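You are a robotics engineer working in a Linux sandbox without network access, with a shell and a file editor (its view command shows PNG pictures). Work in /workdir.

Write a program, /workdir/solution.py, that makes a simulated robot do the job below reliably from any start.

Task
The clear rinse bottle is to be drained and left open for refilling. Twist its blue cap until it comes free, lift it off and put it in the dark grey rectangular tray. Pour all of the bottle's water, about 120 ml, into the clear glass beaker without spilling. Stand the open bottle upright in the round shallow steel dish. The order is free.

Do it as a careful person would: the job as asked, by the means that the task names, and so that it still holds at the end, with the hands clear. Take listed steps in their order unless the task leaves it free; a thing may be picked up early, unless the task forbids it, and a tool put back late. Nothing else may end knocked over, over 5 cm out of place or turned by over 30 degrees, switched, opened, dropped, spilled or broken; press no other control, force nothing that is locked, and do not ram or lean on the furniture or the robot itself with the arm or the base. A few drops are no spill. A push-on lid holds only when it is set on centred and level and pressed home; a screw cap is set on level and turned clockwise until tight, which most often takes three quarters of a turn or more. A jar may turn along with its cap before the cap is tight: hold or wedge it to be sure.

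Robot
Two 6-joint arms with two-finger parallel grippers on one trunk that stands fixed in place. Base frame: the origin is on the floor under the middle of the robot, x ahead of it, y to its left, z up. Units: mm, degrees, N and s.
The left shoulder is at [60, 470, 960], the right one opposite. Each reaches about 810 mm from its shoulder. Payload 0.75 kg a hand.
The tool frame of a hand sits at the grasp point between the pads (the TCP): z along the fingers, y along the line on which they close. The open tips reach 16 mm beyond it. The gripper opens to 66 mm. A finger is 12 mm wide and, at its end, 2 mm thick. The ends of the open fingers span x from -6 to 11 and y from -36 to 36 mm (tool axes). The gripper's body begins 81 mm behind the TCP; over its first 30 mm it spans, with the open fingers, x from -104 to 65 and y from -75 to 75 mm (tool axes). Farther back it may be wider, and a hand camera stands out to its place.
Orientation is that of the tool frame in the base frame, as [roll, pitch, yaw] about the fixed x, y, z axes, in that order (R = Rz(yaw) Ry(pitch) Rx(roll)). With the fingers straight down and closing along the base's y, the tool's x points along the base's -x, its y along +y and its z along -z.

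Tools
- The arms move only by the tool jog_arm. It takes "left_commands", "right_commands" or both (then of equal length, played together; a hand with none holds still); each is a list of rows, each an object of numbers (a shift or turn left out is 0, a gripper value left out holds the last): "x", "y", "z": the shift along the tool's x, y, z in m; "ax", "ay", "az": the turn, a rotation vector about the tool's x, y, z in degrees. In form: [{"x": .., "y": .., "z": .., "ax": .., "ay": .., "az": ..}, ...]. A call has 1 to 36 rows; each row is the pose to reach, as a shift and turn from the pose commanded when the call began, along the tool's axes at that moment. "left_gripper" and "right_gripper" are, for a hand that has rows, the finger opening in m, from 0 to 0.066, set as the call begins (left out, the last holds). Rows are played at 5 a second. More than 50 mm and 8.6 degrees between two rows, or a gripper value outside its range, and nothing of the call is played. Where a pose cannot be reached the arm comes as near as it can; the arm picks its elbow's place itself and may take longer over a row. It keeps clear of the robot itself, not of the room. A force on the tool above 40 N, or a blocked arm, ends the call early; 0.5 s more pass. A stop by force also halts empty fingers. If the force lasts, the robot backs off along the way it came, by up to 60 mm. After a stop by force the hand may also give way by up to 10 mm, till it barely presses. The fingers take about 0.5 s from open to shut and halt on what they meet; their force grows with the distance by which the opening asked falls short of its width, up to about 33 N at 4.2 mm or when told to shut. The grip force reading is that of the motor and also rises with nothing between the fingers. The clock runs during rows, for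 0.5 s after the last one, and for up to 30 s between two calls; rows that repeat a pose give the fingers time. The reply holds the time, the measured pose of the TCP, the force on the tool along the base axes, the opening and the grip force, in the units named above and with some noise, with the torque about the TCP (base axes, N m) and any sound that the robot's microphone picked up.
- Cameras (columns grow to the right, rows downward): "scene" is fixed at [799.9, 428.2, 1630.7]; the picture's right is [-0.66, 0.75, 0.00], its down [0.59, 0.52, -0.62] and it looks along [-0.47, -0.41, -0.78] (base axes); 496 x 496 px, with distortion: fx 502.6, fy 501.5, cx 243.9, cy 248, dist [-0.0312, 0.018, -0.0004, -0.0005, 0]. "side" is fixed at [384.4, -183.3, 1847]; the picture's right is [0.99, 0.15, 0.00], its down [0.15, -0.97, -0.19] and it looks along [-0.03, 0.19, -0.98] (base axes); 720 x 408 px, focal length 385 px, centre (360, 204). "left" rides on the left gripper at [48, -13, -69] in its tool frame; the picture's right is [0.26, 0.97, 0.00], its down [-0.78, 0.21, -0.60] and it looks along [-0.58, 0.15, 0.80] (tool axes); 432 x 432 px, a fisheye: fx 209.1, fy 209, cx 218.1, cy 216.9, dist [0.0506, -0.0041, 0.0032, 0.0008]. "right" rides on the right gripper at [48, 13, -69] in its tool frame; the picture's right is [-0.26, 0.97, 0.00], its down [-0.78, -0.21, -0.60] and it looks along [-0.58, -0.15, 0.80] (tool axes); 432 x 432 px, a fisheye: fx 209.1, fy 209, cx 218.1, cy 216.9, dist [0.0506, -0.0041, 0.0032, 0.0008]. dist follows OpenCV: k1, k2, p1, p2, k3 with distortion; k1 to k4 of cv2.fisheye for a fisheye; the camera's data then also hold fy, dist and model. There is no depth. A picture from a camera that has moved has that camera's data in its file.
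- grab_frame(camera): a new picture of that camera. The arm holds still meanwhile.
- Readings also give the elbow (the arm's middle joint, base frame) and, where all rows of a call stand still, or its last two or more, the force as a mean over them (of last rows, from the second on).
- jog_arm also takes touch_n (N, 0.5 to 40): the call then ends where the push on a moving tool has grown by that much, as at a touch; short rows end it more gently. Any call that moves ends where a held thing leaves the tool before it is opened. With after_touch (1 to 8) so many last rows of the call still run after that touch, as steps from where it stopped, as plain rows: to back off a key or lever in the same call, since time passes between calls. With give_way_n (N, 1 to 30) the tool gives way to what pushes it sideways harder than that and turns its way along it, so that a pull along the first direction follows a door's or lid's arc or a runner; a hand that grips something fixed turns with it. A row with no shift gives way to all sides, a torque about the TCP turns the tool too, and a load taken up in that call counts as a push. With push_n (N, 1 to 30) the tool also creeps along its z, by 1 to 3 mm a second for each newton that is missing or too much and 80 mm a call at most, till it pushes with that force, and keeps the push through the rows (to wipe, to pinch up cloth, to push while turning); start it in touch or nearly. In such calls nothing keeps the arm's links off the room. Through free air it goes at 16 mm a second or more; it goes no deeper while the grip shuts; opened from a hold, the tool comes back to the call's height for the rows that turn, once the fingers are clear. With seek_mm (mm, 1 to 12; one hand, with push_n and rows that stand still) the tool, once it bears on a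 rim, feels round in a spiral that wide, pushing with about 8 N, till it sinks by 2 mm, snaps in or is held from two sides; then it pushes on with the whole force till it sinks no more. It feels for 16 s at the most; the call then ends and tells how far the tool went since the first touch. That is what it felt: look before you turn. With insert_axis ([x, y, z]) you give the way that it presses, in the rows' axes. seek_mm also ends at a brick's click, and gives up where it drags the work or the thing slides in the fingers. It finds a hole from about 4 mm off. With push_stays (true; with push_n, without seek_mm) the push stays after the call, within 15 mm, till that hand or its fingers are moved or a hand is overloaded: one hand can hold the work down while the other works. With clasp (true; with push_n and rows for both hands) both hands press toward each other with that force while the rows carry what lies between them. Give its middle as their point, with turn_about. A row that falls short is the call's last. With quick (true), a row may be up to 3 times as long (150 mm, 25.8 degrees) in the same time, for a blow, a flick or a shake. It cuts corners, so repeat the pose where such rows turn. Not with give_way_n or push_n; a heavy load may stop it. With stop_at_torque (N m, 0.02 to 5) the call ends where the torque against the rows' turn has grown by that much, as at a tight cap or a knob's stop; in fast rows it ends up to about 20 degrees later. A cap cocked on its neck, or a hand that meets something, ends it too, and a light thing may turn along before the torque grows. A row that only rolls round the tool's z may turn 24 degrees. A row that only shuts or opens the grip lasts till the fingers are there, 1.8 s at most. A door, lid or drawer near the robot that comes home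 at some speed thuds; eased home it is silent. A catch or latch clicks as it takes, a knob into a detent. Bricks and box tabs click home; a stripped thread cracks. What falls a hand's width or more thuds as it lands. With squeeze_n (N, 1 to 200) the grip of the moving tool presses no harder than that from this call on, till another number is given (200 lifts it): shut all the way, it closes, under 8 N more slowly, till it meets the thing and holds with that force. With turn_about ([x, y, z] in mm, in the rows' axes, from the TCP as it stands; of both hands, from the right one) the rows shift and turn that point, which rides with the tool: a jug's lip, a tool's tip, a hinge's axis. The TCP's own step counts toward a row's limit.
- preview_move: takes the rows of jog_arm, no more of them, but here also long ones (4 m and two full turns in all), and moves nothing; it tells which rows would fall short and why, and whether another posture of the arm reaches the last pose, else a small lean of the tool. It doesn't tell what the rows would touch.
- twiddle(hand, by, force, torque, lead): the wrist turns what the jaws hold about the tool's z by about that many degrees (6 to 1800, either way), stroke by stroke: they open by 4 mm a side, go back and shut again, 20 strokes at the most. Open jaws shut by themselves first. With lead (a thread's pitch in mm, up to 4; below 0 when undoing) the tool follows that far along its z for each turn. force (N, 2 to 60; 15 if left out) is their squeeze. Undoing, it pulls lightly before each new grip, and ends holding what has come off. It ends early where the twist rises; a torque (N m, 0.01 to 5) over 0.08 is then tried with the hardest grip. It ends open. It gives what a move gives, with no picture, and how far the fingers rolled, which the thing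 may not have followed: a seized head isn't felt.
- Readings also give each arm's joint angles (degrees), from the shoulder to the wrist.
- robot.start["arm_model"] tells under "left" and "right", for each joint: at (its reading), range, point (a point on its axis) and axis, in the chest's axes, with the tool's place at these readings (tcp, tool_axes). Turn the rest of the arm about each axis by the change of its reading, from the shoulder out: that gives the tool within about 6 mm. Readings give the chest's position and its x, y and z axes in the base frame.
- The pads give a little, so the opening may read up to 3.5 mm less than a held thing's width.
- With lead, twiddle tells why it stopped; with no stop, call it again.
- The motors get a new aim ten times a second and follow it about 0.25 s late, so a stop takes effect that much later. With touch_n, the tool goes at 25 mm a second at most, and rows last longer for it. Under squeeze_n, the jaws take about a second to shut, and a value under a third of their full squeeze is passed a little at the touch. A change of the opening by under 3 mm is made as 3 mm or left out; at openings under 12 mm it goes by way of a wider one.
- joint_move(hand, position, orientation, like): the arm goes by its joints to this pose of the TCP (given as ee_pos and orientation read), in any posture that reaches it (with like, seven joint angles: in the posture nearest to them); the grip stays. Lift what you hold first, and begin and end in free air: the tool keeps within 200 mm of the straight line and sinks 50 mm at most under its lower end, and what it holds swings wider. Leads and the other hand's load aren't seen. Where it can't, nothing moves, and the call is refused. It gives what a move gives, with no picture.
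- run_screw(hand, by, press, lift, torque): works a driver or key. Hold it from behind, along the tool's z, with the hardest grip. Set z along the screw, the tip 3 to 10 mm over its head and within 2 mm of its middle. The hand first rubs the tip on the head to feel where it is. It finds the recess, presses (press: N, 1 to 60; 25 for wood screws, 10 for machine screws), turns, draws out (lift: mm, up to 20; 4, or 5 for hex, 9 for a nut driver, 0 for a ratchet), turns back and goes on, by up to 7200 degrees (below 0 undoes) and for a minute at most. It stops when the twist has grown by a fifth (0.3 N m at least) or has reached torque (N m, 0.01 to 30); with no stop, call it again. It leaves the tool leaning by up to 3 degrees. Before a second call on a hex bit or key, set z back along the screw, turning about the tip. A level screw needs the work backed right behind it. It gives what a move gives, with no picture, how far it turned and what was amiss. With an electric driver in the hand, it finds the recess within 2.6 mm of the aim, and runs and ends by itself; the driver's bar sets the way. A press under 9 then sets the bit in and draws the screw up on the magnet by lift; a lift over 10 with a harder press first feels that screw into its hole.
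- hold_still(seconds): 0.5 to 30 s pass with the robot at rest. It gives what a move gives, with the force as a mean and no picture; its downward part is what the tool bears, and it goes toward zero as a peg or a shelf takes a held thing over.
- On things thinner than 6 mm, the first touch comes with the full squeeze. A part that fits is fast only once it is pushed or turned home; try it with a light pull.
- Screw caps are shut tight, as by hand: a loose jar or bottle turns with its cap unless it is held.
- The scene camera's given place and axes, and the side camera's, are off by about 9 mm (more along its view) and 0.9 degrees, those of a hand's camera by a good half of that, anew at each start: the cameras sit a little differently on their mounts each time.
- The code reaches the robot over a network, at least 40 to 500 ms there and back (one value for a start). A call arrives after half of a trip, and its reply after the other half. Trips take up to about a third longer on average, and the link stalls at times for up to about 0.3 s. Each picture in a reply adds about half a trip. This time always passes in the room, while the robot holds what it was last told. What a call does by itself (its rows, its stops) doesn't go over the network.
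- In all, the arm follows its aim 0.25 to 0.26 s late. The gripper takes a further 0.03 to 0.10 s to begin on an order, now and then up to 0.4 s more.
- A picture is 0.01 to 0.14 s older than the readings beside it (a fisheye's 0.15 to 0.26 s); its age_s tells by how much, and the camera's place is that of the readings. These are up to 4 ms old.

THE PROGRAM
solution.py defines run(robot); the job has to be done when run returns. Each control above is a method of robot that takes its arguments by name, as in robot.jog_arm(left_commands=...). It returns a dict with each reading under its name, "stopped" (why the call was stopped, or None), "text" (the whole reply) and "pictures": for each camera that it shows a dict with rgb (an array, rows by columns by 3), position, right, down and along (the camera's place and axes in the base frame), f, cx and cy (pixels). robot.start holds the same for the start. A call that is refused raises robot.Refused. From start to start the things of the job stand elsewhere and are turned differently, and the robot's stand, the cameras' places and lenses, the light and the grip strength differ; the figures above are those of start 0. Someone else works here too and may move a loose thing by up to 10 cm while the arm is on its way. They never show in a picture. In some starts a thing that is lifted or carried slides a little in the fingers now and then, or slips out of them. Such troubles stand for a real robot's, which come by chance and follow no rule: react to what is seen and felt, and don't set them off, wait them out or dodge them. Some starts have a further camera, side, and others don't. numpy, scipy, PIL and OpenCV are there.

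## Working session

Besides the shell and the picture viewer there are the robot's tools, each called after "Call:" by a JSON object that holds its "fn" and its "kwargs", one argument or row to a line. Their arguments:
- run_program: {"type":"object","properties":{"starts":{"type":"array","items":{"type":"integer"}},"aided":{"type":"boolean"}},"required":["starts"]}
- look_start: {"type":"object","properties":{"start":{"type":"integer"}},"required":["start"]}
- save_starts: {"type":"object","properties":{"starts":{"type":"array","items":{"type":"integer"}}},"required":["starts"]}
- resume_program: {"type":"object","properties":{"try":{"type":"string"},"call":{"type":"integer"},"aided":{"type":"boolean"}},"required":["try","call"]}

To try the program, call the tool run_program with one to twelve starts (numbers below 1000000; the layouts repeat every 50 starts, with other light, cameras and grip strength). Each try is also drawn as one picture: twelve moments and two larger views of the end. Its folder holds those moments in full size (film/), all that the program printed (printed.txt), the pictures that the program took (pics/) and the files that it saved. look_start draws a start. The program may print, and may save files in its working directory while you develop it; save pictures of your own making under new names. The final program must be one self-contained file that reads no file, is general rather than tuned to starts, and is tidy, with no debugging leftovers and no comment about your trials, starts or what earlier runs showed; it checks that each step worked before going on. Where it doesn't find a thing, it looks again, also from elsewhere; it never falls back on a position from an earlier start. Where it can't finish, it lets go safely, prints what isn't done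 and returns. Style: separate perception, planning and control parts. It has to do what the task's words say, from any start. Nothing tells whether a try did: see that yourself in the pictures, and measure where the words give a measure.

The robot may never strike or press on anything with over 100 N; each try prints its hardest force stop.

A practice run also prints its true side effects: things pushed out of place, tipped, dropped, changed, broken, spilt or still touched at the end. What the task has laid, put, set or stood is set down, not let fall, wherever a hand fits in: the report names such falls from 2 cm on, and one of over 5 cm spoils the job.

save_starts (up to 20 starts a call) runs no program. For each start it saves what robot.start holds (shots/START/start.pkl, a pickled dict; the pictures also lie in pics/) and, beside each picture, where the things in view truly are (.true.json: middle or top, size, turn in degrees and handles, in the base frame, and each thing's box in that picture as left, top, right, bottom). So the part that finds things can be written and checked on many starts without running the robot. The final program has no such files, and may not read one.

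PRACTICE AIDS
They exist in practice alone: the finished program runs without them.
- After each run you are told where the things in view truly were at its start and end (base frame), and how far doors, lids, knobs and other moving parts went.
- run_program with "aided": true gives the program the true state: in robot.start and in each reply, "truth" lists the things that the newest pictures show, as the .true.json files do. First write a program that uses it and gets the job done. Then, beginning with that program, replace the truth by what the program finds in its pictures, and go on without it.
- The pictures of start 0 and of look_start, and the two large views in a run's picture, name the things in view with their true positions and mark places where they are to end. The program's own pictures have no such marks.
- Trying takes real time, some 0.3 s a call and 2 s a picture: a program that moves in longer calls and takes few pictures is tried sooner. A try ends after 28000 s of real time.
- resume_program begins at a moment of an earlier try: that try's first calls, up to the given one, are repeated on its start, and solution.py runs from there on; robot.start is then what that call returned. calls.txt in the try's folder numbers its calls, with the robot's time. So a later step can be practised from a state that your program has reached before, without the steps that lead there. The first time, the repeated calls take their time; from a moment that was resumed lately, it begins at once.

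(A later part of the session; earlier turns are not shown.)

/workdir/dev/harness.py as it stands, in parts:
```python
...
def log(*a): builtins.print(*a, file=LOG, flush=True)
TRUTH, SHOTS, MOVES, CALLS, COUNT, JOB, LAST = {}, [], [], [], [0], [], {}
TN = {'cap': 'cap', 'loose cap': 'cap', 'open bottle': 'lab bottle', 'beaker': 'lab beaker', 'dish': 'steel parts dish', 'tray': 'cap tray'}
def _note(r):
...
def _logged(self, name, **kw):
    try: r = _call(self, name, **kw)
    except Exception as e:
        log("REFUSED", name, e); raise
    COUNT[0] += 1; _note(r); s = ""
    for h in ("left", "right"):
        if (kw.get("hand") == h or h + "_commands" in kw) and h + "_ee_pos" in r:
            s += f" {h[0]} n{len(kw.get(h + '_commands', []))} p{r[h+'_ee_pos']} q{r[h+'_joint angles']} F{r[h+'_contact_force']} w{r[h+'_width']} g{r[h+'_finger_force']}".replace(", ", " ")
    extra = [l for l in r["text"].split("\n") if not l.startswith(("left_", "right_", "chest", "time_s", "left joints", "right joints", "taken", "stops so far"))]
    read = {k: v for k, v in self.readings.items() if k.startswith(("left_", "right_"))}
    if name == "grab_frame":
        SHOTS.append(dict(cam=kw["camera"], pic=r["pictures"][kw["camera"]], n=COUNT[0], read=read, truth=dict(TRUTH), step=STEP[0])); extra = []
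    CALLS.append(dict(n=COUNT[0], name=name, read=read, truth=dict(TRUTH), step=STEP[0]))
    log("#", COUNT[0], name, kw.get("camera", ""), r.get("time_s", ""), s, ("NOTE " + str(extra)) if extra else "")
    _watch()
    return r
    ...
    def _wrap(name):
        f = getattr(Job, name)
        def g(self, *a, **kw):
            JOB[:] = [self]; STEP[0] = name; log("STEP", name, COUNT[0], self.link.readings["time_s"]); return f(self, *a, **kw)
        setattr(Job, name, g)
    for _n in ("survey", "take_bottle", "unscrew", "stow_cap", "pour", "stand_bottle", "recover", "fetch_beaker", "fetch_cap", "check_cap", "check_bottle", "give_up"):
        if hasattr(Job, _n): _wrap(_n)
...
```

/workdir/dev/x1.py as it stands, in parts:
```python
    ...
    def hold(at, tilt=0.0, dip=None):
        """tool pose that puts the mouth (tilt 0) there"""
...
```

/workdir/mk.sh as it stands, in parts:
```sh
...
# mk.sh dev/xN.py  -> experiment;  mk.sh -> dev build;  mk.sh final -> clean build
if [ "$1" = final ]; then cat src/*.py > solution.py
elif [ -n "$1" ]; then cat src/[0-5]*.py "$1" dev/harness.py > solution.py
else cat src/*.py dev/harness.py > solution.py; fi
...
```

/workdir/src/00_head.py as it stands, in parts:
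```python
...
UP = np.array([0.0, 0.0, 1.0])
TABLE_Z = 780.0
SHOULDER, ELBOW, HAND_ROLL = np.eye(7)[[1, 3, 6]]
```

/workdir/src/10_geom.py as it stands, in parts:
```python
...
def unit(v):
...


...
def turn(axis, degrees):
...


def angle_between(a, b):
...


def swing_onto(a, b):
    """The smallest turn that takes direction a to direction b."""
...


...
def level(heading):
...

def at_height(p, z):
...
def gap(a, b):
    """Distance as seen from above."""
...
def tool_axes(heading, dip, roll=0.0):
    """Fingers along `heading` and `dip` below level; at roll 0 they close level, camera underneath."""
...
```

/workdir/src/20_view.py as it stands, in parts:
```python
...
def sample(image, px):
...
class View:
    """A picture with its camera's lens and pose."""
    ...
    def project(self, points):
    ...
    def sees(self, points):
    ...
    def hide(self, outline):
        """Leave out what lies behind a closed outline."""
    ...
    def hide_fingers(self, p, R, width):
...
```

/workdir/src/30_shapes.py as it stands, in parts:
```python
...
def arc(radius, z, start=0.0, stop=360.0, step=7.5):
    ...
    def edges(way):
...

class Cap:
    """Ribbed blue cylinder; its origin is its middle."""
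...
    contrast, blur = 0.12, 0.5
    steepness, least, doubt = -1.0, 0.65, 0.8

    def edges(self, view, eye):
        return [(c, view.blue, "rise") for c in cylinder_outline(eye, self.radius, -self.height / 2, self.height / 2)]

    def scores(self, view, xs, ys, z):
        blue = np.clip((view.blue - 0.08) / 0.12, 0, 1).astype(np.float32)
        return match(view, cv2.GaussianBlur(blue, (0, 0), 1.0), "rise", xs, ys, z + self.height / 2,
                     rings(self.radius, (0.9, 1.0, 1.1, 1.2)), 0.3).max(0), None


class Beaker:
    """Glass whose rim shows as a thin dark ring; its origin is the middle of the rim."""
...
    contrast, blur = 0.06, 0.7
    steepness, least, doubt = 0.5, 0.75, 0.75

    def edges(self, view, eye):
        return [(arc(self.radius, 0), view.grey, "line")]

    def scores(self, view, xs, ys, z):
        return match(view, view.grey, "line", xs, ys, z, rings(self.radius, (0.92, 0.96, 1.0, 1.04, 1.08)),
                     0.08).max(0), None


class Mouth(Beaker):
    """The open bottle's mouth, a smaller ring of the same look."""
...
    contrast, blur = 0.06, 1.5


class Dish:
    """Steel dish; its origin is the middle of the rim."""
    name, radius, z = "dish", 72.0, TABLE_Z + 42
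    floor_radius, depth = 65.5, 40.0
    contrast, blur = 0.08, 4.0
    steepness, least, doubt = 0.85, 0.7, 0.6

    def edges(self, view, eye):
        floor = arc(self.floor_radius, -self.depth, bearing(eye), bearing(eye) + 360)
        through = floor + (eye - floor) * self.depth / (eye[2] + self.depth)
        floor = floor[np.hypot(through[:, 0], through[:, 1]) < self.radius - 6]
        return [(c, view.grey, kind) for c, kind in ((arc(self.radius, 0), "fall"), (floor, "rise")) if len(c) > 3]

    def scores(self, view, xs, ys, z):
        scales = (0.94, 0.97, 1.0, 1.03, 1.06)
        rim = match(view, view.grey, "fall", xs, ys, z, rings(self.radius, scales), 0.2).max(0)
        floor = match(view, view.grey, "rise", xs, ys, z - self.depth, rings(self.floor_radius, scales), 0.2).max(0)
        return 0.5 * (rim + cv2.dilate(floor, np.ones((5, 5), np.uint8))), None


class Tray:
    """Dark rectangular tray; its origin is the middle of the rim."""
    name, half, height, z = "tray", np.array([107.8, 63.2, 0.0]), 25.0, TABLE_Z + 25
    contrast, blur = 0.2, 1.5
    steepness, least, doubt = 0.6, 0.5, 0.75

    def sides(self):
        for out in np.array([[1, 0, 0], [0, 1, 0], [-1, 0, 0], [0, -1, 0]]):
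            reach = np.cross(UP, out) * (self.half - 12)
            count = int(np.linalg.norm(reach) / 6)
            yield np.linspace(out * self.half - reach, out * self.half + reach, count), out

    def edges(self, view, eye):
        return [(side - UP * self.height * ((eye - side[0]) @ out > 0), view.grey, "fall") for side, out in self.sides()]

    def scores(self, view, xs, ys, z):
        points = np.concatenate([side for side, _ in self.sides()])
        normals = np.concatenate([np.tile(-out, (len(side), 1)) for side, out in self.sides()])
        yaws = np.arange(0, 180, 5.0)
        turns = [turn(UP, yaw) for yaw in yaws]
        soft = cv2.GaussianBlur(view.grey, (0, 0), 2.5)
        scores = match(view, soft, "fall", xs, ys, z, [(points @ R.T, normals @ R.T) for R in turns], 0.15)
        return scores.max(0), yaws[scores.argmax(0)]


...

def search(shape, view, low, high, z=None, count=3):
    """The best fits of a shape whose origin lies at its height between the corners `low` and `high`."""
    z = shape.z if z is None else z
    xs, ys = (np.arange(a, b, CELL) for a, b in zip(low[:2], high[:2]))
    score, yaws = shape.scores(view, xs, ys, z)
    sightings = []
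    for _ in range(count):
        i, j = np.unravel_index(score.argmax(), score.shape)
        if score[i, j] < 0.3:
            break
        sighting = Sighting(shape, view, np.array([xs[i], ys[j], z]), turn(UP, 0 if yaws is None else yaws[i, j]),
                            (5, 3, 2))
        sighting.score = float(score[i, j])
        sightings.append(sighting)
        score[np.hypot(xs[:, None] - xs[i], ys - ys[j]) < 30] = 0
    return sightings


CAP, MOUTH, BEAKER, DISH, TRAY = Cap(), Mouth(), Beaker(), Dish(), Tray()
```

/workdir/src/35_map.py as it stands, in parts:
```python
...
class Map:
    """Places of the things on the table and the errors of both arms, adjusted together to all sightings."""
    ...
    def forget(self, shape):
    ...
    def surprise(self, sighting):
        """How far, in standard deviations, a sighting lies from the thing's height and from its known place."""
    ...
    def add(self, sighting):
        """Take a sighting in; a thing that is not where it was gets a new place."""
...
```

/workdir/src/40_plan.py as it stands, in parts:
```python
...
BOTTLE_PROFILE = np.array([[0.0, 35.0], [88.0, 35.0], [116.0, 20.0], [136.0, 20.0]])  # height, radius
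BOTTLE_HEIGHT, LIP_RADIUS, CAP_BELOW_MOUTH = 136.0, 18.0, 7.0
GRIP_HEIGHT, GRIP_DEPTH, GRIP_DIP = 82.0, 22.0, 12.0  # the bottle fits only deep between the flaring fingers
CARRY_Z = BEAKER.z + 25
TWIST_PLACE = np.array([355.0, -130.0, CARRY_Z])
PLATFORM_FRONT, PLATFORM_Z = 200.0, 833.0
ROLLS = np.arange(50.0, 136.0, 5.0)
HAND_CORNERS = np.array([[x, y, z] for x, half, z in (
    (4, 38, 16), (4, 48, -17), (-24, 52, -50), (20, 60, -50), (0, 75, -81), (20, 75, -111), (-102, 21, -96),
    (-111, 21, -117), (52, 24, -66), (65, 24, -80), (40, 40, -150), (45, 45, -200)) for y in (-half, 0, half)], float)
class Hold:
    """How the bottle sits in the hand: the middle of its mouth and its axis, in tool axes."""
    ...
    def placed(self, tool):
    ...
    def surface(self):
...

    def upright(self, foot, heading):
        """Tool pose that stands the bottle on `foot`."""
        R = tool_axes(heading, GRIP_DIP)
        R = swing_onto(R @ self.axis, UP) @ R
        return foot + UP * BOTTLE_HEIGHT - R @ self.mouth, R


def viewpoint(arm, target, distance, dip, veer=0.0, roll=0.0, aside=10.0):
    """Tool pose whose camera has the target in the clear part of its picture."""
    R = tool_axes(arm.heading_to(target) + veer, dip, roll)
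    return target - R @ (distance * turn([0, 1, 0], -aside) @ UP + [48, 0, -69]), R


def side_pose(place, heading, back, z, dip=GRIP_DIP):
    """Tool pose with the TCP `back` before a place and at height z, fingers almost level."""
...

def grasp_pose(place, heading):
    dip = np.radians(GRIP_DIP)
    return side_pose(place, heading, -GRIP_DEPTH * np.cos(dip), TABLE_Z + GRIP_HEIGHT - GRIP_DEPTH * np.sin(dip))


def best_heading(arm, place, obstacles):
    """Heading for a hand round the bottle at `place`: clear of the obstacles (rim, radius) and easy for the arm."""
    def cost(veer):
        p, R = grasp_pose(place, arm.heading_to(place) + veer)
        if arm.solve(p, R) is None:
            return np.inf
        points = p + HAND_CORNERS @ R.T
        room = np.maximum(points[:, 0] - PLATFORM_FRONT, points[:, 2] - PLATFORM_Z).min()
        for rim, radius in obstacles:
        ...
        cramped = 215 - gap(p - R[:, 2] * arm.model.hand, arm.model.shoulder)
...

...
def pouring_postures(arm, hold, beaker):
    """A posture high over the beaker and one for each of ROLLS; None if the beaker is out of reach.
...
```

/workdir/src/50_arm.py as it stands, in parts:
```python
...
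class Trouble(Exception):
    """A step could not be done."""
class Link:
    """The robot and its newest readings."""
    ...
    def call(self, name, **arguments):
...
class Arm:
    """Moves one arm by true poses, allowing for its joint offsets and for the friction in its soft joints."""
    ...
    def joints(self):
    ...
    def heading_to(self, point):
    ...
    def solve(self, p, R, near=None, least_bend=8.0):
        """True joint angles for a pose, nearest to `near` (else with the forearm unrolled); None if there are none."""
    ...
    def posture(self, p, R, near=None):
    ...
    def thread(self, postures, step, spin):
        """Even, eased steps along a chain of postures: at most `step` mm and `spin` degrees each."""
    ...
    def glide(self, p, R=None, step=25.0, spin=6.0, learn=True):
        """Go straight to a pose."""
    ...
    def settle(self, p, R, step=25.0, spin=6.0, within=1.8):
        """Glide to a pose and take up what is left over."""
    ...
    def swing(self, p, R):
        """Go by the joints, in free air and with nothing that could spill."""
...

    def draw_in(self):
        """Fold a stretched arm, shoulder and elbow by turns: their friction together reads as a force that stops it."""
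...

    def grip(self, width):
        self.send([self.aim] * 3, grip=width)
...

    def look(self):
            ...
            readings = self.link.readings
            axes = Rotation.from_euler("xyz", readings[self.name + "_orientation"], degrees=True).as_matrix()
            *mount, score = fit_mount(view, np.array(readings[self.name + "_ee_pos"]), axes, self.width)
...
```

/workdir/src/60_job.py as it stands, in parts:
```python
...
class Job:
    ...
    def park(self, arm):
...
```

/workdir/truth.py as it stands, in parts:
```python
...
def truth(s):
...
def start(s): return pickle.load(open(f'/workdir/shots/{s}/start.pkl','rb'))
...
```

View /workdir/view/a.png

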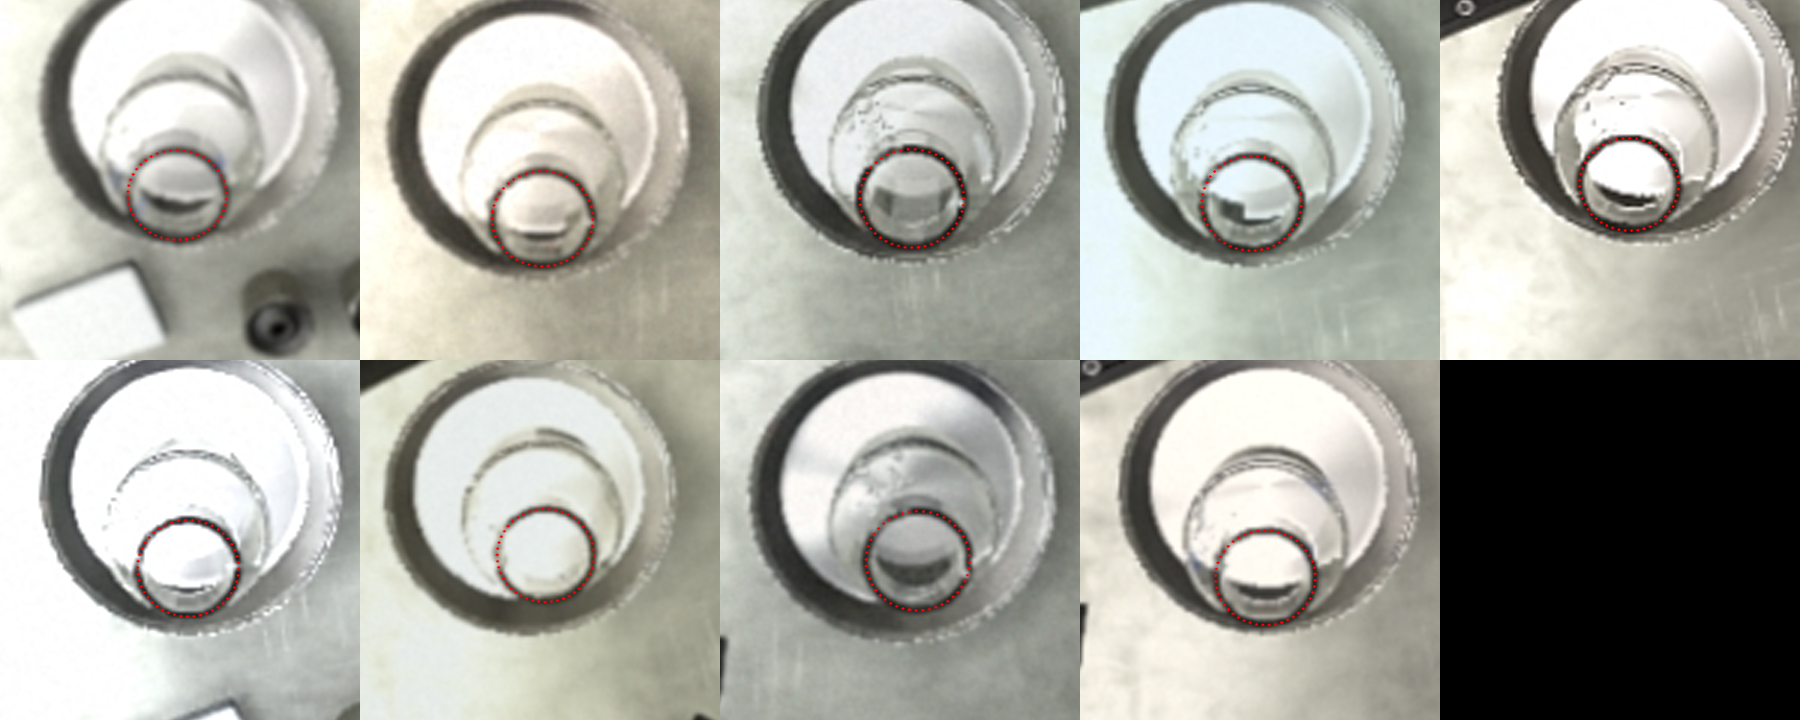

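```bash
cd /workdir && python3 - <<'E'
def sub(f,a,b):
    s=open(f).read(); assert s.count(a)==1,(f,a,s.count(a)); open(f,'w').write(s.replace(a,b))
f='src/30_shapes.py'
sub(f,'''class Cap:
    """Ribbed blue cylinder; its origin is its middle."""
    name, radius, height, z = "cap", 23.1, 26.0, TABLE_Z + 129
''','''class Shape:
    """A thing's look, and the height `z` at which its origin is expected.

    `contrast` is that of a clear edge and `blur` the model's own error in mm. A sighting counts if it is seen from
    at least the slope `steepness`, shows the share `least` of its edges and fits better than `doubt`.
    """

    def __init__(self, name, above_table):
        self.name, self.z = name, TABLE_Z + above_table


class Cap(Shape):
    """Ribbed blue cylinder; its origin is its middle."""
    radius, height = 23.1, 26.0
''')
sub(f,'''class Beaker:
    """Glass whose rim shows as a thin dark ring; its origin is the middle of the rim."""
    name, radius, z = "beaker", 34.0, TABLE_Z + 95
    contrast, blur = 0.06, 0.7
''','''class Beaker(Shape):
    """Glass whose rim shows as a thin dark ring; its origin is the middle of the rim."""
    radius, contrast, blur = 34.0, 0.06, 0.7
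''')
sub(f,'''    name, radius, z = "open bottle", 17.0, TABLE_Z + 136
    contrast, blur = 0.06, 1.5
''','''    radius, contrast, blur = 17.0, 0.06, 1.5
''')
sub(f,'''class Dish:
    """Steel dish; its origin is the middle of the rim."""
    name, radius, z = "dish", 72.0, TABLE_Z + 42
    floor_radius, depth = 65.5, 40.0
''','''class Dish(Shape):
    """Steel dish; its origin is the middle of the rim."""
    radius, floor_radius, depth = 72.0, 65.5, 40.0
''')
sub(f,'''class Tray:''','''class Tray(Shape):''')
sub(f,'''    name, half, height, z = "tray", np.array([107.8, 63.2, 0.0]), 25.0, TABLE_Z + 25
''','''    half, height = np.array([107.8, 63.2, 0.0]), 25.0
''')
sub(f,'''def search(shape, view, low, high, z=None, count=3):''','''def search(shape, view, low, high, count=3):''')
sub(f,'''    z = shape.z if z is None else z
''','')
sub(f,'shape.scores(view, xs, ys, z)\n    sightings','shape.scores(view, xs, ys, shape.z)\n    sightings')
sub(f,'''        sighting = Sighting(shape, view, np.array([xs[i], ys[j], z]), turn(UP, 0 if yaws is None else yaws[i, j]),
                            (5, 3, 2))
        sighting.score = float(score[i, j])
        sightings.append(sighting)
''','''        axes = turn(UP, 0 if yaws is None else yaws[i, j])
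        sightings.append(Sighting(shape, view, np.array([xs[i], ys[j], shape.z]), axes, (5, 3, 2)))
''')
sub(f,'''CAP, MOUTH, BEAKER, DISH, TRAY = Cap(), Mouth(), Beaker(), Dish(), Tray()
''','''def stream_shows(view, lip, across):
    """Whether a thin bright line hangs under the lip."""
    drop = np.arange(8.0, 40.0, 2.0)[:, None, None]
    aside = np.arange(-10, 10.1, 0.5)[:, None] + np.linspace(-0.3, 0.3, 7) * (drop - drop.mean())
    before, middle, after = (sample(view.grey, view.project(lip - UP * drop[..., None] + across * (aside + s)[..., None]))
                             for s in (-3, 0, 3))
    return np.median(middle - np.maximum(before, after), axis=0).max() > 0.022


BOTTLE_HEIGHT, DISH_FLOOR, TRAY_FLOOR = 136.0, 14.0, 4.0
BEAKER, DISH, TRAY = Beaker("beaker", 95), Dish("dish", 42), Tray("tray", 24)
CAP, LOOSE_CAP = Cap("capped bottle", 129.5), Cap("loose cap", 15)
MOUTH, MOUTH_IN_DISH = Mouth("open bottle", BOTTLE_HEIGHT), Mouth("bottle in the dish", BOTTLE_HEIGHT + DISH_FLOOR)
''')
f='src/35_map.py'
open(f,'a').write('''
    def spot(self, view, shape):
        """The sighting of a thing in a view, if there is a trustworthy one."""
        if shape in self:
            low, high = self[shape][:2] - 125, self[shape][:2] + 125
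        else:
            low, high = np.maximum([190, -640], view.origin[:2] - 360), np.minimum([740, 640], view.origin[:2] + 360)
        best, best_rank = None, shape.doubt
        for sighting in search(shape, view, low, high):
            way = view.origin - sighting.place
            high_by, off_by = self.surprise(sighting)
            is_bottle = shape is BEAKER and any(gap(sighting.place, self[top]) < 55 for top in (CAP, MOUTH) if top in self)
            plausible = np.linalg.norm(way) < 480 and unit(way)[2] > shape.steepness and high_by < 3.5
            rank = sighting.quality + 0.15 * (off_by < 4.5)
            if plausible and not is_bottle and sighting.shown > shape.least and rank > best_rank:
                best, best_rank = sighting, rank
        return best

    def observe(self, view, *shapes):
        """Take in what a view shows of these things; returns the sightings by thing."""
        seen = {}
        for shape in shapes:
            sighting = self.spot(view, shape)
            if sighting:
                self.add(sighting)
                view.origin, view.axes = view.eye.pose(view.reading)
                sighting.place = view.origin + view.axes @ self.records[-1][3]
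                seen[shape] = sighting
        return seen
''')
f='src/40_plan.py'
sub(f,'''BOTTLE_HEIGHT, LIP_RADIUS, CAP_BELOW_MOUTH = 136.0, 18.0, 7.0
''','''LIP_RADIUS, CAP_BELOW_MOUTH = 18.0, 6.5
''')
sub(f,'''TWIST_PLACE = np.array([355.0, -130.0, CARRY_Z])
''','''TWIST_PLACE = np.array([355.0, -130.0, CARRY_Z])
WAIT_PLACE = np.array([440.0, 170.0, CARRY_Z + 20])
BENCH_MIDDLE = np.array([400.0, 50.0, 0.0])
''')
open(f,'a').write('''

def pouring_place(arm, hold, beaker):
    """The nearest place toward the middle of the bench at which the beaker can be poured into with ease."""
    way = unit(at_height(BENCH_MIDDLE - beaker, 0))
    for shift in np.arange(0.0, gap(beaker, BENCH_MIDDLE), 5.0):
        if pouring_postures(arm, hold, beaker + way * shift):
            return beaker + way * (shift + 15)
    return at_height(BENCH_MIDDLE, beaker[2])


def overhead_axes(arm, *places):
    """Tool axes, as steep as can be, with which the arm reaches these places and the air above them."""
    for dip in range(90, 54, -5):
        R = tool_axes(arm.heading_to(places[0]), dip)
        if all(arm.solve(p + UP * up, R, least_bend=35.0) is not None for p in places for up in (-20, 90)):
            return R
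    return None
''')
f='src/50_arm.py'
sub(f,'''    def draw_in(self):''','''    def rise(self, z):
        """Go up to a height: straight where the arm can, else by its shoulder."""
        p, R = self.pose
        if p[2] < z - 5 and self.solve(at_height(p, z), R, self.joints) is not None:
            self.glide(at_height(p, z), step=12, learn=False)
        elif p[2] < z - 5:
            lift = np.degrees((z - p[2]) / gap(p, self.model.shoulder))
            self.follow([self.joints - SHOULDER * lift - ELBOW * 0.8], 12, learn=False)

    def lower(self, p, R, start=10.0):
        """Let a held thing down to where it should rest at tool place p, and on till the arm feels it stand."""
        self.settle(p + UP * start, R, step=10, within=2.5)
        for height in np.r_[np.arange(start - 7, 8, -7), np.arange(2.0, -23, -4)]:
            self.glide(p + UP * height, R, learn=False)
            reached = self.pose[0][2] - p[2]
            if reached - height > 5.0 and reached > 19:
                raise Trouble("something is in the way of the held thing")
            if reached - height > 3.0 and height < 0:
                return
        raise Trouble("nothing was felt under the held thing")

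    def draw_in(self):''')
sub(f,'''    def grip(self, width):''','''    def park(self):
        """Go to the waiting place over the arm's own side of the bench."""
        self.draw_in()
        self.swing(np.array([400.0, 300 if self.name == "left" else -330, 1100]), tool_axes(0, 90))

    def grip(self, width):''')
open('src/55_scout.py','w').write('''

# --------------------------------------------------------------------------- control: looking for things

class Scout:
    """Points the hand cameras at the bench and keeps the map up to date."""
    ROUND = np.array([[400, 80], [380, 300], [540, 120], [310, 120], [520, 380], [300, 400], [420, -40], [560, -20]])

    def __init__(self, left, right):
        self.left, self.right = left, right
        self.map = Map([left.eye, right.eye])

    def gaze(self, arm, target, distance, shapes, veer=0.0, steepest=90):
        """Look at a point as steeply as the arm can; returns the sightings of these things."""
        for dip in range(steepest, 39, -10):
            pose = viewpoint(arm, target, distance, dip, veer)
            if arm.solve(*pose, least_bend=45.0) is not None:
                arm.swing(*pose)
                return self.map.observe(arm.look(), *shapes)
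        return {}

    def find(self, arm, shape, distance, also=(), veer=0.0):
        """Look at a thing from near by; if it is not about where it was, search the arm's side of the bench."""
        if shape in self.map and shape in self.gaze(arm, self.map[shape], distance, (shape, *also), veer):
            return self.map[shape]
        self.map.forget(shape)
        for x, y in self.ROUND * (1, 1 if arm is self.left else -1):
            if self.gaze(arm, np.array([x, y, max(shape.z, BEAKER.z)]), 280, (shape,), veer):
                if shape in self.gaze(arm, self.map[shape], distance, (shape, *also), veer):
                    return self.map[shape]
                self.map.forget(shape)
        raise Trouble(f"the {shape.name} was not found")

    def survey(self):
        """Find all four things. Seeing each from several sides also calibrates the arms."""
        left, right = self.left, self.right
        right.park()
        left.park()
        self.map.observe(left.look(), CAP, DISH)
        self.gaze(left, np.array([400.0, 60.0, CAP.z]), 270, (CAP, BEAKER), veer=20)
        self.map.observe(right.look(), TRAY, BEAKER)
        self.find(left, DISH, 270)
        left.park()
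        self.gaze(right, np.array([400.0, -60.0, BEAKER.z]), 300, (CAP, BEAKER, TRAY), veer=-20)
        self.find(right, BEAKER, 220, (CAP,), veer=30)
        self.find(right, TRAY, 300, (BEAKER,), veer=-30)
        right.park()
''')
open('src/60_job.py','w').write('''

# --------------------------------------------------------------------------- control: the job

class Job:
    """Does the next open step, checks it, and after any trouble takes stock and tries again."""
    FULL_KG, EMPTY_KG = 0.2, 0.08
    TRIES = 5

    def __init__(self, robot):
        self.link = Link(robot)
        self.left, self.right = Arm(self.link, "left"), Arm(self.link, "right")
        self.scout = Scout(self.left, self.right)
        self.map = self.scout.map
        self.surveyed = self.poured = self.stood = False
        self.cap = "on the bottle"  # then "in the hand", "loose" or "in the tray"
        self.bottle = CAP           # the look of the bottle's top while it stands
        self.hold = None            # how the left hand holds the bottle, if it does
        self.way_back = []          # postures that take the tipped bottle away from the beaker
        self.bottle_home = self.beaker_home = None

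    def next_step(self):
        if not self.surveyed:
            return self.survey
        if self.cap == "in the hand":
            return self.stow_cap
        if not self.stood:
            if self.hold is None:
                return self.take_bottle
            if self.cap == "on the bottle":
                return self.unscrew
            return self.stand_bottle if self.poured else self.pour
        if self.beaker_home is not None:
            return self.return_beaker
        return self.fetch_cap if self.cap == "loose" else None

    def run(self):
        failures = {}
        while step := self.next_step():
            try:
                step()
            except Trouble as trouble:
                print(f"{step.__name__}: {trouble}")
                failures[step] = failures.get(step, 0) + 1
                self.attempt(self.recover)
                if failures[step] == self.TRIES:
                    return self.give_up()
        print("Done: the cap is in the tray, the water in the beaker and the open bottle in the dish.")

    def attempt(self, action):
        for _ in range(3):
            try:
                return action()
            except Trouble as trouble:
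                print(f"{action.__name__}: {trouble}")

    def recover(self):
        """Take stock of what the hands hold, and bring both out into free air."""
        left, right = self.left, self.right
        self.link.call("hold_still", seconds=1)
        if self.cap == "in the hand" and right.width < 20:
            self.cap = "loose"
        if self.hold and left.width < 50:
            self.hold, self.way_back, left.load = None, [], 0.0
        self.tip_back()
        if self.cap != "in the hand":
            right.grip(30 if right.width < 20 else Arm.OPEN)
        right.rise(max(1040, right.pose[0][2] + 60) if right.pose[0][2] < 1080 else 0)
        right.park()
        if self.cap != "in the hand":
            right.grip(Arm.OPEN)
        if self.hold:
            self.carry_aside()
        else:
            left.grip(Arm.OPEN)
            left.rise(1040)
            left.park()

    def give_up(self):
        """Set down what the hands hold, and tell what is not done."""
        if self.cap == "in the hand":
            self.attempt(self.drop_off_cap)
        if self.hold:
            self.attempt(self.put_bottle_back)
        steps = {"put the cap in the tray": self.cap == "in the tray", "pour the water into the beaker": self.poured,
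                 "stand the open bottle in the dish": self.stood, "put the beaker back": self.beaker_home is None}
        print("Not done:", "; ".join(step for step, done in steps.items() if not done))

    def survey(self):
        self.scout.survey()
        self.surveyed = True

    def obstacles(self, *shapes):
        return [(self.map[shape], shape.radius + 3) for shape in shapes if shape in self.map]

    # ---- the bottle

    def take_bottle(self):
        """Come down round the bottle with level fingers, looking at it all the way, and lift it."""
        left, top = self.left, self.bottle
        place = self.scout.find(left, top, 220, (BEAKER,), veer=20)
        heading = best_heading(left, place, self.obstacles(BEAKER, *[DISH] * (top is not MOUTH_IN_DISH)))
        left.swing(*side_pose(place, heading, 90, top.z + 130, 25))
        seen = self.map.observe(left.look(), top)
        for back, up in ((70, 75), (45, 50), (-20, 42)):
            if gap(self.map[top], place) > 20 or (top is CAP and not seen):
                raise Trouble("the bottle is not where it was")
            left.settle(*side_pose(self.map[top], heading, back, top.z + up))
            seen = self.map.observe(left.look(), top)
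        if gap(self.map[top], place) > 20:
            raise Trouble("the bottle is not where it was")
        place = self.map[top]
        foot = at_height(place, TABLE_Z + DISH_FLOOR * (top is MOUTH_IN_DISH))
        p, R = grasp_pose(foot, heading)
        left.settle(at_height(p, top.z + 5), R, step=12)
        left.glide(p, R, step=6)
        if not 55 < left.grip(0) < 65.5:
            raise Trouble("the bottle is not between the fingers")
        p, R = left.pose
        self.hold = Hold((p, R), foot - R[:, 1] * ((foot - p) @ R[:, 1]) + UP * BOTTLE_HEIGHT)
        self.bottle_home = self.bottle_home or (foot, heading)
        left.load = self.EMPTY_KG if self.poured else self.FULL_KG
        self.map.forget(top)
        left.glide(p + UP * (CARRY_Z - foot[2]), step=12)
        self.check_hold()

    def check_hold(self):
        if self.left.width < 50:
            raise Trouble("the bottle has slipped out of the hand")

    def carry_aside(self):
        """Hold the bottle upright, out of the other hand's way."""
        left = self.left
        left.rise(left.pose[0][2] + CARRY_Z - self.hold.lowest(left.pose))
        left.draw_in()
        p = left.pose[0]
        left.follow([left.posture(*self.hold.upright(at_height(p, WAIT_PLACE[2]), left.heading_to(p)))])
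        left.glide(*self.hold.upright(WAIT_PLACE, left.heading_to(WAIT_PLACE)))

    def set_bottle_down(self, foot, heading):
        left = self.left
        left.glide(*self.hold.upright(at_height(foot, CARRY_Z), heading))
        left.lower(*self.hold.upright(foot, heading), start=40)
        left.grip(Arm.OPEN)
        self.hold, left.load = None, 0.0
        left.glide(left.pose[0] + UP * 80, step=8)
        left.rise(1040)

    def put_bottle_back(self):
        self.set_bottle_down(*self.bottle_home)

    def stand_bottle(self):
        left = self.left
        dish = self.map[DISH]
        heading = best_heading(left, dish, self.obstacles(BEAKER))
        left.glide(*self.hold.upright(at_height(dish, CARRY_Z), heading))
        self.link.call("grab_frame", camera="scene")
        self.check_hold()
        self.set_bottle_down(at_height(dish + 4 * level(heading), TABLE_Z + DISH_FLOOR), heading)
        self.bottle = MOUTH_IN_DISH
        seen = self.scout.gaze(left, at_height(dish, DISH.z + 40), 270, (MOUTH_IN_DISH, DISH))
        if MOUTH_IN_DISH not in seen or gap(self.map[MOUTH_IN_DISH], self.map[DISH]) > 35:
            self.bottle = MOUTH
            raise Trouble("the bottle is not seen standing in the dish")
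        self.stood = True

    # ---- the cap

    def unscrew(self):
        """Hold the bottle out to the right hand, which twists the cap stroke by stroke till it lifts freely."""
        left, right = self.left, self.right
        left.settle(*self.hold.upright(TWIST_PLACE, left.heading_to(TWIST_PLACE)), step=20, within=4)
        mouth, axis = self.hold.placed(left.pose)
        expected = cap = mouth - CAP_BELOW_MOUTH * axis
        p, R = twisting_pose(left, cap, axis, 80)
        right.swing(p - 30 * level(right.heading_to(cap)), R)
        for _ in range(2):
            seen = Sighting(CAP, right.look(), cap, swing_onto(UP, axis), (16, 10, 6, 3, 2))
            log("cap in hand", seen.place, "moved", seen.place - cap, seen.quality, seen.shown, seen.axes[:, 2] * 57)
            if seen.quality < 0.7:
                raise Trouble("the cap is not seen on the held bottle")
            cap = seen.place
            right.settle(*twisting_pose(left, cap, axis, 45))
        if np.linalg.norm(cap - expected) > 14:
            self.hold = Hold(left.pose, cap + CAP_BELOW_MOUTH * axis, axis)
        on_bottle = Hold(left.pose, cap, axis)
        right.settle(*twisting_pose(left, cap, axis, 9), step=8)
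        for stroke in range(16):
            p, R = twisting_pose(left, *on_bottle.placed(left.pose), 9 + min(5.0, 0.8 * stroke))
            right.glide(p, R @ turn(UP, 35), spin=7.5)
            if not 35 < right.grip(0) < 52:
                raise Trouble("the cap is not between the fingers")
            right.follow([right.joints - HAND_ROLL * 70 * right.model.sign[6]], 25, 7.5, learn=False)
            if stroke >= FIRST_TEST and self.cap_lifts():
                self.cap, self.bottle = "in the hand", MOUTH
                return right.glide(right.pose[0] + UP * 35, step=10)
            right.grip(58)
        raise Trouble("the cap does not come free")

    def cap_lifts(self):
        """Pull the cap up a little: it is free if it follows and the bottle does not."""
        left, right = self.left, self.right
        before = right.pose[0], left.pose[0]
        right.glide(before[0] + UP * 12, step=3, learn=False)
        parted = (right.pose[0] - before[0] - left.pose[0] + before[1])[2]
        log("cap_lifts", right.pose[0] - before[0], left.pose[0] - before[1], right.width)
        if parted > 9.5 and right.width > 35:
            return True
        right.glide(before[0], step=3, learn=False)
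        return False

    def see_held_cap(self, arm):
        """A picture with the held cap left out, and the cap's place in the tool's axes."""
        view, (p, R) = arm.look(), arm.pose
        cap = Sighting(CAP, view, p + R @ [2, 0, 9], swing_onto(UP, -R[:, 2]), (16, 10, 6, 3, 2))
        log("cap in right", (cap.place - p) @ R, cap.quality, cap.shown, angle_between(cap.axes[:, 2], UP))
        if arm.width < 20:
            raise Trouble("the cap has slipped out of the hand")
        for z in (-13, 0, 13):
            view.hide(cap.place + arc(CAP.radius + 1, z, step=30) @ cap.axes.T)
        return view, (cap.place - p) @ R

    def set_cap_down(self, arm, spot, R, held):
        """Set the held cap down on a spot, let go, and see that it stays behind."""
        arm.lower(spot + UP * CAP.height / 2 - R @ held, R)
        self.cap = "loose"
        for twist in (25, -25, 25):
            p, R = arm.pose
            arm.grip(Arm.OPEN)
            arm.glide(p + UP * 16, step=5, learn=False)
            cap = Sighting(CAP, arm.look(), p + R @ held, np.eye(3), (16, 10, 6, 3, 2))
            log("cap let go", cap.place - p - R @ held, cap.quality)
            if cap.place[2] - (p + R @ held)[2] < 8:
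                break
            arm.glide(p - UP * 3, R, step=5, learn=False)
            arm.glide(p - UP * 3, R @ turn(UP, twist), learn=False)
        arm.rise(960)

    def stow_cap(self):
        right = self.right
        for z in (max(right.pose[0][2], 1000), 980, 880, 880):
            tray = self.map[TRAY]
            R = overhead_axes(right, at_height(tray, 900))
            if R is None:
                raise Trouble("the tray is out of reach")
            right.glide(at_height(tray, min(z, 1060)), R)
            view, held = self.see_held_cap(right)
            seen = self.map.observe(view, TRAY)
            if z < 900 and gap(tray, self.map[TRAY]) < 15:
                break
        self.set_cap_down(right, at_height(self.map[TRAY], TABLE_Z + TRAY_FLOOR), R, held)
        self.map.forget(LOOSE_CAP)
        self.scout.gaze(right, self.map[TRAY], 260, (TRAY, LOOSE_CAP))
        if LOOSE_CAP not in self.map or np.any(np.abs((self.map[LOOSE_CAP] - self.map[TRAY]) @ self.map.axes[TRAY])[:2] > TRAY.half[:2] - 20):
            raise Trouble("the cap is not seen in the tray")
        self.cap = "in the tray"

    def fetch_cap(self):
        raise Trouble("not written")

    def drop_off_cap(self):
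        raise Trouble("not written")

    # ---- the water

    def move_beaker(self, target):
        """Pinch the beaker's wall and carry it to a place, just clear of the bench."""
        right = self.right
        beaker = self.scout.find(right, BEAKER, 220)
        R = overhead_axes(right, beaker, target)
        if R is None:
            raise Trouble("the beaker is out of reach")
        pinch = R[:, 1] * BEAKER.radius * np.sign(R[1, 1]) * -1 - UP * 5
        right.glide(beaker + pinch + UP * 85, R)
        self.map.observe(right.look(), BEAKER)
        if gap(self.map[BEAKER], beaker) > 15:
            raise Trouble("the beaker is not where it was")
        beaker = self.map[BEAKER]
        right.grip(32)
        right.settle(beaker + pinch + UP * 35, R)
        right.glide(beaker + pinch, R, step=6)
        right.grip(0)
        right.load = self.FULL_KG
        right.glide(beaker + pinch + UP * 14, R, step=4)
        right.glide(target + pinch + UP * 14, R, step=8)
        right.lower(target + pinch, R)
        right.grip(32)
        right.load = 0.0
        right.rise(BEAKER.z + 85)
        right.grip(Arm.OPEN)
        if gap(self.scout.find(right, BEAKER, 220), target) > 20:
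            raise Trouble("the beaker did not come along")

    def return_beaker(self):
        if gap(self.map[BEAKER], self.beaker_home) > 25:
            self.left.park()
            self.move_beaker(self.beaker_home)
        self.beaker_home = None
        self.right.park()

    def aim_of_pour(self):
        """Where the left arm must take the beaker to be, from one picture of the rim and the bottle's mouth."""
        before, view = self.map[BEAKER], self.right.look()
        rim = self.map.observe(view, BEAKER).get(BEAKER)
        if rim is None or gap(before, self.map[BEAKER]) > 12:
            raise Trouble("the beaker is not where it was")
        mouth, axis = self.hold.placed(self.left.pose)
        seen = Sighting(MOUTH, view, mouth, swing_onto(UP, axis))
        ray = unit(mouth - view.origin)
        off = seen.place - mouth - 0.5 * ray * ((seen.place - mouth) @ ray)
        log("pour: rim", rim.place - self.map[BEAKER], rim.quality, "mouth", seen.place - mouth, seen.quality, "face", angle_between(-ray, axis))
        ray = unit(rim.place - view.origin)
        beaker = rim.place + 0.5 * ray * ((self.map[BEAKER] - rim.place) @ ray)
        return beaker - off * (seen.quality > 0.75)

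    def pour(self):
        """Tip the bottle slowly about its lip, low over the beaker, till no more water comes."""
        left, right = self.left, self.right
        if BEAKER not in self.map:
            self.scout.find(right, BEAKER, 220)
        beaker = self.map[BEAKER]
        plan = pouring_postures(left, self.hold, beaker)
        if plan is None:
            self.beaker_home = beaker if self.beaker_home is None else self.beaker_home
            self.carry_aside()
            self.move_beaker(pouring_place(left, self.hold, beaker))
            return right.park()
        high, postures = plan
        self.way_back = [high]
        left.follow([high], 20, 4)
        if BEAKER not in self.scout.gaze(right, beaker, 270, (BEAKER,), steepest=55):
            self.map.forget(BEAKER)
        if BEAKER not in self.map or gap(beaker, self.map[BEAKER]) > 12:
            raise Trouble("the beaker is not where it was")
        for first, last in ((0, 3), (2, 4)):
            left.follow(postures[first:last], 10, 3)
            self.way_back = [high] + postures[:last]
            postures = (pouring_postures(left, self.hold, self.aim_of_pour()) or plan)[1]
            self.check_hold()
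        self.way_back = [high] + postures
        left.follow(postures[3:5], 6, 2)
        left.follow(postures[5:9], 6, 1.0)
        right.look()
        left.follow(postures[9:], 6, 1.2)
        for _ in range(4):
            self.link.call("hold_still", seconds=3)
            mouth, axis = self.hold.placed(left.pose)
            if not stream_shows(right.look(), mouth - LIP_RADIUS * unit(UP - axis * axis[2]), unit(np.cross(UP, axis))):
                break
        self.check_hold()
        if angle_between(axis, UP) < ROLLS[-1] - 10:
            raise Trouble("the bottle was not tipped far enough")
        self.poured, left.load = True, self.EMPTY_KG
        self.tip_back()
        right.park()
        self.carry_aside()

    def tip_back(self):
        """Roll the bottle back from over the beaker and lift it clear."""
        left = self.left
        if len(self.way_back) > 1:
            high, *postures = self.way_back
            reached = int(np.argmin([np.abs(q - left.joints).sum() for q in postures]))
            left.follow(postures[reached::-1][:max(1, reached - 3)], 20, 5)
            left.follow([left.joints + SHOULDER * (high[1] - left.joints[1]) - ELBOW * 0.8], 15, learn=False)
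            left.follow([np.r_[left.joints[:4], high[4:]]], 20, 5)
        self.way_back = []


def run(robot):
    Job(robot).run()
''')
f='src/40_plan.py'
sub(f,'''    def upright(self, foot, heading):''','''    def lowest(self, tool):
        p, R = tool
        return (p + self.surface() @ R.T)[:, 2].min()

    def upright(self, foot, heading):''')
sub(f,'''def grasp_pose(place, heading):
    dip = np.radians(GRIP_DIP)
    return side_pose(place, heading, -GRIP_DEPTH * np.cos(dip), TABLE_Z + GRIP_HEIGHT - GRIP_DEPTH * np.sin(dip))
''','''def grasp_pose(foot, heading):
    dip = np.radians(GRIP_DIP)
    return side_pose(foot, heading, -GRIP_DEPTH * np.cos(dip), foot[2] + GRIP_HEIGHT - GRIP_DEPTH * np.sin(dip))


def twisting_pose(holder, cap, axis, height):
    """Tool pose on the cap's axis, with the hand's bulk turned away from the arm that holds the bottle."""
    R = swing_onto(UP, axis) @ tool_axes(holder.heading_to(cap) + 180, 90)
    return cap + axis * height - 2 * R[:, 0], R
''')
sub(f,'p, R = grasp_pose(place, arm.heading_to(place) + veer)','p, R = grasp_pose(at_height(place, TABLE_Z), arm.heading_to(place) + veer)')
sub(f,'''def viewpoint(arm, target, distance, dip, veer=0.0, roll=0.0, aside=10.0):
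    """Tool pose whose camera has the target in the clear part of its picture."""
    R = tool_axes(arm.heading_to(target) + veer, dip, roll)
    return target - R @ (distance * turn([0, 1, 0], -aside) @ UP + [48, 0, -69]), R
''','''def viewpoint(arm, target, distance, dip, veer):
    """Tool pose whose camera has the target in the clear part of its picture."""
    R = tool_axes(arm.heading_to(target) + veer, dip)
    return target - R @ (distance * turn([0, 1, 0], -10) @ UP + [48, 0, -69]), R
''')
f='dev/harness.py'
sub(f,"TN = {'cap': 'cap',","FIRST_TEST = 6\nTN = {'capped bottle': 'cap', 'bottle in the dish': 'lab bottle',")
sub(f,'"fetch_beaker", "fetch_cap", "check_cap", "check_bottle", "give_up"','"move_beaker", "return_beaker", "fetch_cap", "give_up"')
sub(f,'''        setattr(Job, name, g)''','''        g.__name__ = name; setattr(Job, name, g)''')
sub(f,'''TRUTH, SHOTS,''','''def print(*a): log("PRINT", COUNT[0], *a); builtins.print(*a)
TRUTH, SHOTS,''')
E
cat > mock.py <<'E'
"""Kinematic dry run: reach, visibility and logic on all layouts.  mock.py [-v] [-m thing] starts"""
import sys,glob,pickle,builtins,traceback
from truth import truth,start as start_of
for f in sorted(glob.glob('src/*.py')): exec(compile(open(f).read(),f,'exec'))
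np.set_printoptions(precision=0,suppress=True,linewidth=200)
args=sys.argv[1:]; V='-v' in args; args=[a for a in args if a!='-v']; MOVE=None
if '-m' in args: i=args.index('-m'); MOVE=args[i+1]; del args[i:i+2]
FIRST_TEST=6
def log(*a):
    if V: builtins.print(*a)
OUT=[]
def print(*a): OUT.append(' '.join(map(str,a)))
class W: pass
class Robot:
    class Refused(Exception): pass
    def __init__(s,n): s.start=start_of(n)
    def hold_still(s,**k): return {}
    def grab_frame(s,camera): return {'pictures':{camera:s.start['pictures'][camera]}}
def setq(arm,q):
    arm.link.readings[arm.name+'_joint angles']=list(q-arm.eye.errors[:7]); p,R=arm.pose
    for n,(a,loc,ax) in list(W.held.items()):
        if a is arm: W.pos[n]=p+R@loc; W.axis[n]=R@ax
    if W.capped: W.pos['cap']=W.pos['mouth']-6.5*W.axis['mouth']
    pts=p+HAND_CORNERS@R.T
    if 'mouth' in W.held and W.held['mouth'][0] is arm and W.job.hold: pts=np.vstack([pts,p+W.job.hold.surface()@R.T])
    b=W.pos['beaker']
    if W.step not in ('move_beaker',): note('beaker',np.hypot(np.maximum(np.hypot(*(pts-b)[:,:2].T)-35,0),np.maximum(pts[:,2]-b[2],0)).min())
    hp=p+HAND_CORNERS@R.T
    note('table',hp[:,2].min()-780); note('plat',np.maximum(pts[:,0]-200,pts[:,2]-833).min())
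    other=W.job.left if arm is W.job.right else W.job.right; p2,R2=other.pose
    if W.step!='unscrew':
        o=np.vstack([p2+HAND_CORNERS@R2.T]+([p2+W.job.hold.surface()@R2.T] if other is W.job.left and W.job.hold else []))
        if W.step!='stow_cap' or arm.pose[0][1]<-230: note('hands',np.linalg.norm(pts[:,None]-o[None],axis=2).min())
    if 'mouth' not in W.held and W.step not in('take_bottle','stand_bottle'):
        m=W.pos['mouth']; note('bottle',np.hypot(np.maximum(np.hypot(*(hp-m)[:,:2].T)-35,0),np.maximum(hp[:,2]-m[2]-6,0)).min())
    if not W.poured and not W.capped and 'mouth' in W.held and angle_between(W.axis['mouth'],UP)>62 and gap(W.pos['mouth'],b)>30: note('SPILL',0)
    if angle_between(W.axis['mouth'],UP)>120: W.poured=True
def note(k,v):
    if v<W.clear.get(k,(1e9,))[0]: W.clear[k]=(round(float(v)),W.step)
def follow(s,postures,step=25,spin=6,learn=True):
    q0=s.joints; path=s.thread(postures,20,6); W.calls+=1
    for a,b in zip([q0]+list(path),path):
        if b[1]-a[1]<-0.15 and b[3]-a[3]>0.15: note('retract',a[3]-s.model.crank)
        setq(s,b)
    s.aim=s.reading
Arm.follow=follow
def aim_at(s,q): follow(s,[q])
Arm.aim_at=aim_at
def lower(s,p,R,start=10): s.glide(p+UP*start,R); s.glide(p,R)
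Arm.lower=lower
def grip(s,w):
    p,R=s.pose; got=w
    if w>0:
        for n in [n for n,h in W.held.items() if h[0] is s]: del W.held[n]
    else:
        for n,c,width,r in (('mouth',W.pos['mouth']-54*W.axis['mouth'],62,30),('cap',W.pos['cap'],45,18),('beaker',W.pos['beaker'],2,42)):
            if np.linalg.norm(c-p)<r:
                got=width
                if n=='cap' and W.capped:
                    W.strokes+=1
                    if W.strokes<7: break
                    W.capped=False
                W.held[n]=(s,(W.pos[n]-p)@R,W.axis[n]@R); break
    s.link.readings[s.name+'_width']=got; return got
Arm.grip=grip
VC={}
def look(s):
    import copy
    if s.name not in VC: VC[s.name]=View(s.link.robot.start['pictures'][s.name])
    v=copy.copy(VC[s.name]); v.valid=v.valid.copy(); r=s.link.robot.start; W.pics+=1
    R=Rotation.from_euler('xyz',r[s.name+'_orientation'],degrees=True).as_matrix()
    s.eye.mount=(R.T@(v.origin-r[s.name+'_ee_pos']),R.T@v.axes)
    v.eye,v.reading=s.eye,s.reading; v.origin,v.axes=s.eye.pose(v.reading); v.hide_fingers(*s.pose,s.width); return v
Arm.look=look
KEY={Cap:'cap',Beaker:'beaker',Mouth:'mouth',Dish:'dish',Tray:'tray'}
class Sighting:
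    def __init__(s,shape,view,place,axes,reaches=None,lean=None):
        n=KEY[type(shape)]; s.shape,s.view,s.place=shape,view,W.pos[n].copy(); s.axes=turn(UP,W.yaw) if n=='tray' else swing_onto(UP,W.axis[n])
        pts=np.vstack([c for c,_,_ in shape.edges(view,(view.origin-s.place)@s.axes)])
        s.shown=view.sees(s.place+pts@s.axes.T).mean(); s.spread=np.eye(3); s.quality=0.95 if np.linalg.norm(place-s.place)<25 and s.shown>0.3 else 0.2
def search(shape,view,low,high):
    n=KEY[type(shape)]; c=W.pos[n]
    if n=='mouth' and W.capped: return []
    return [Sighting(shape,view,c,None)] if np.all(c[:2]>low) and np.all(c[:2]<high) and abs(c[2]-shape.z)<20 else []
Map.adjust=lambda s:None
def stream_shows(*a): return False
for _n in ("survey","take_bottle","unscrew","stow_cap","pour","stand_bottle","recover","move_beaker","return_beaker","fetch_cap","give_up"):
    def wrap_(name):
        f=getattr(Job,name)
        def g(s,*a,**k):
            old=W.step; W.step=name; W.job=s; W.steps.append(name); log('STEP',name)
            trig={'take_bottle':'mouth','stow_cap':'tray','pour':'beaker','stand_bottle':'dish'}.get(name)
            if MOVE and trig==MOVE and not W.moved:
                W.moved=True
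                for _ in range(100):
                    c=W.pos[MOVE]+level(rng.uniform(0,360))*rng.uniform(60,100); rad={'mouth':40,'tray':100,'beaker':40,'dish':80}
                    if c[0]>min(W.pos[MOVE][0],300) and all(gap(c,W.pos[o])>rad[o]+rad[MOVE]+10 for o in rad if o!=MOVE and o not in W.held): W.pos[MOVE]=c; break
                if W.capped: W.pos['cap']=W.pos['mouth']-6.5*UP
            try: return f(s,*a,**k)
            finally:
                if name=='move_beaker': W.step=old
        g.__name__=name; setattr(Job,name,g)
    wrap_(_n)
LIM={'beaker':9,'table':8,'plat':12,'hands':45,'bottle':25,'retract':55,'SPILL':1}
for n in map(int,args or range(50)):
    T={**truth(n+50 if n<10 else n),**truth(n)}; rng=np.random.default_rng(n)
    def c(name,alt,z,d):
        t=T.get(name) or T.get(alt); return at_height((t.get('centre') or t['top']) if t else d,z)
    W.pos=dict(mouth=c('lab bottle','',916,None),cap=c('lab bottle','',909.5,None),beaker=c('lab beaker','',875,None),dish=c('steel parts dish','nut dish_top',822,(400,300)),tray=c('cap tray','cap tray_top',804,(390,-330)))
    W.yaw=T.get('cap tray',{'yaw':0})['yaw']; W.axis={k:UP for k in W.pos}; W.held={}; W.capped=True; W.poured=W.moved=False; W.strokes=W.calls=W.pics=0; W.clear={}; W.step=''; W.steps=[]; OUT.clear(); VC.clear()
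    try: run(Robot(n))
    except Exception: OUT.append(traceback.format_exc()[-400:])
    tight={k:v for k,v in W.clear.items() if v[0]<LIM[k]}
    ok=gap(W.pos['cap'],W.pos['tray'])<20 and gap(W.pos['mouth'],W.pos['dish'])<20 and W.poured
    notes=[o[:110] for o in OUT if not o.startswith('Done')]
    if not ok or tight or notes or V: builtins.print(n,'ok' if ok else 'FAIL',W.calls,W.pics,tight,notes[:3],len(notes),W.pos[MOVE] if MOVE else '')
E
time python3 mock.py 0 1 2 3 8
```

```text
0 FAIL 7 2 {} ['~~~~~~~~~~^^^^^^^^^^\n  File "src/35_map.py", line 71, in surprise\n    high = abs(seen[2] - sighting.shape.z) /'] 1 
1 FAIL 6 1 {} ['~~~~~~~~~~^^^^^^^^^^\n  File "src/35_map.py", line 71, in surprise\n    high = abs(seen[2] - sighting.shape.z) /'] 1 
2 FAIL 4 1 {} ['~~~~~~~~~~^^^^^^^^^^\n  File "src/35_map.py", line 71, in surprise\n    high = abs(seen[2] - sighting.shape.z) /'] 1 
3 FAIL 4 1 {} ['~~~~~~~~~~^^^^^^^^^^\n  File "src/35_map.py", line 71, in surprise\n    high = abs(seen[2] - sighting.shape.z) /'] 1 
8 FAIL 7 2 {} ['~~~~~~~~~~^^^^^^^^^^\n  File "src/35_map.py", line 71, in surprise\n    high = abs(seen[2] - sighting.shape.z) /'] 1 
real	0m1.455s
user	0m1.318s
sys	0m0.174s
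```

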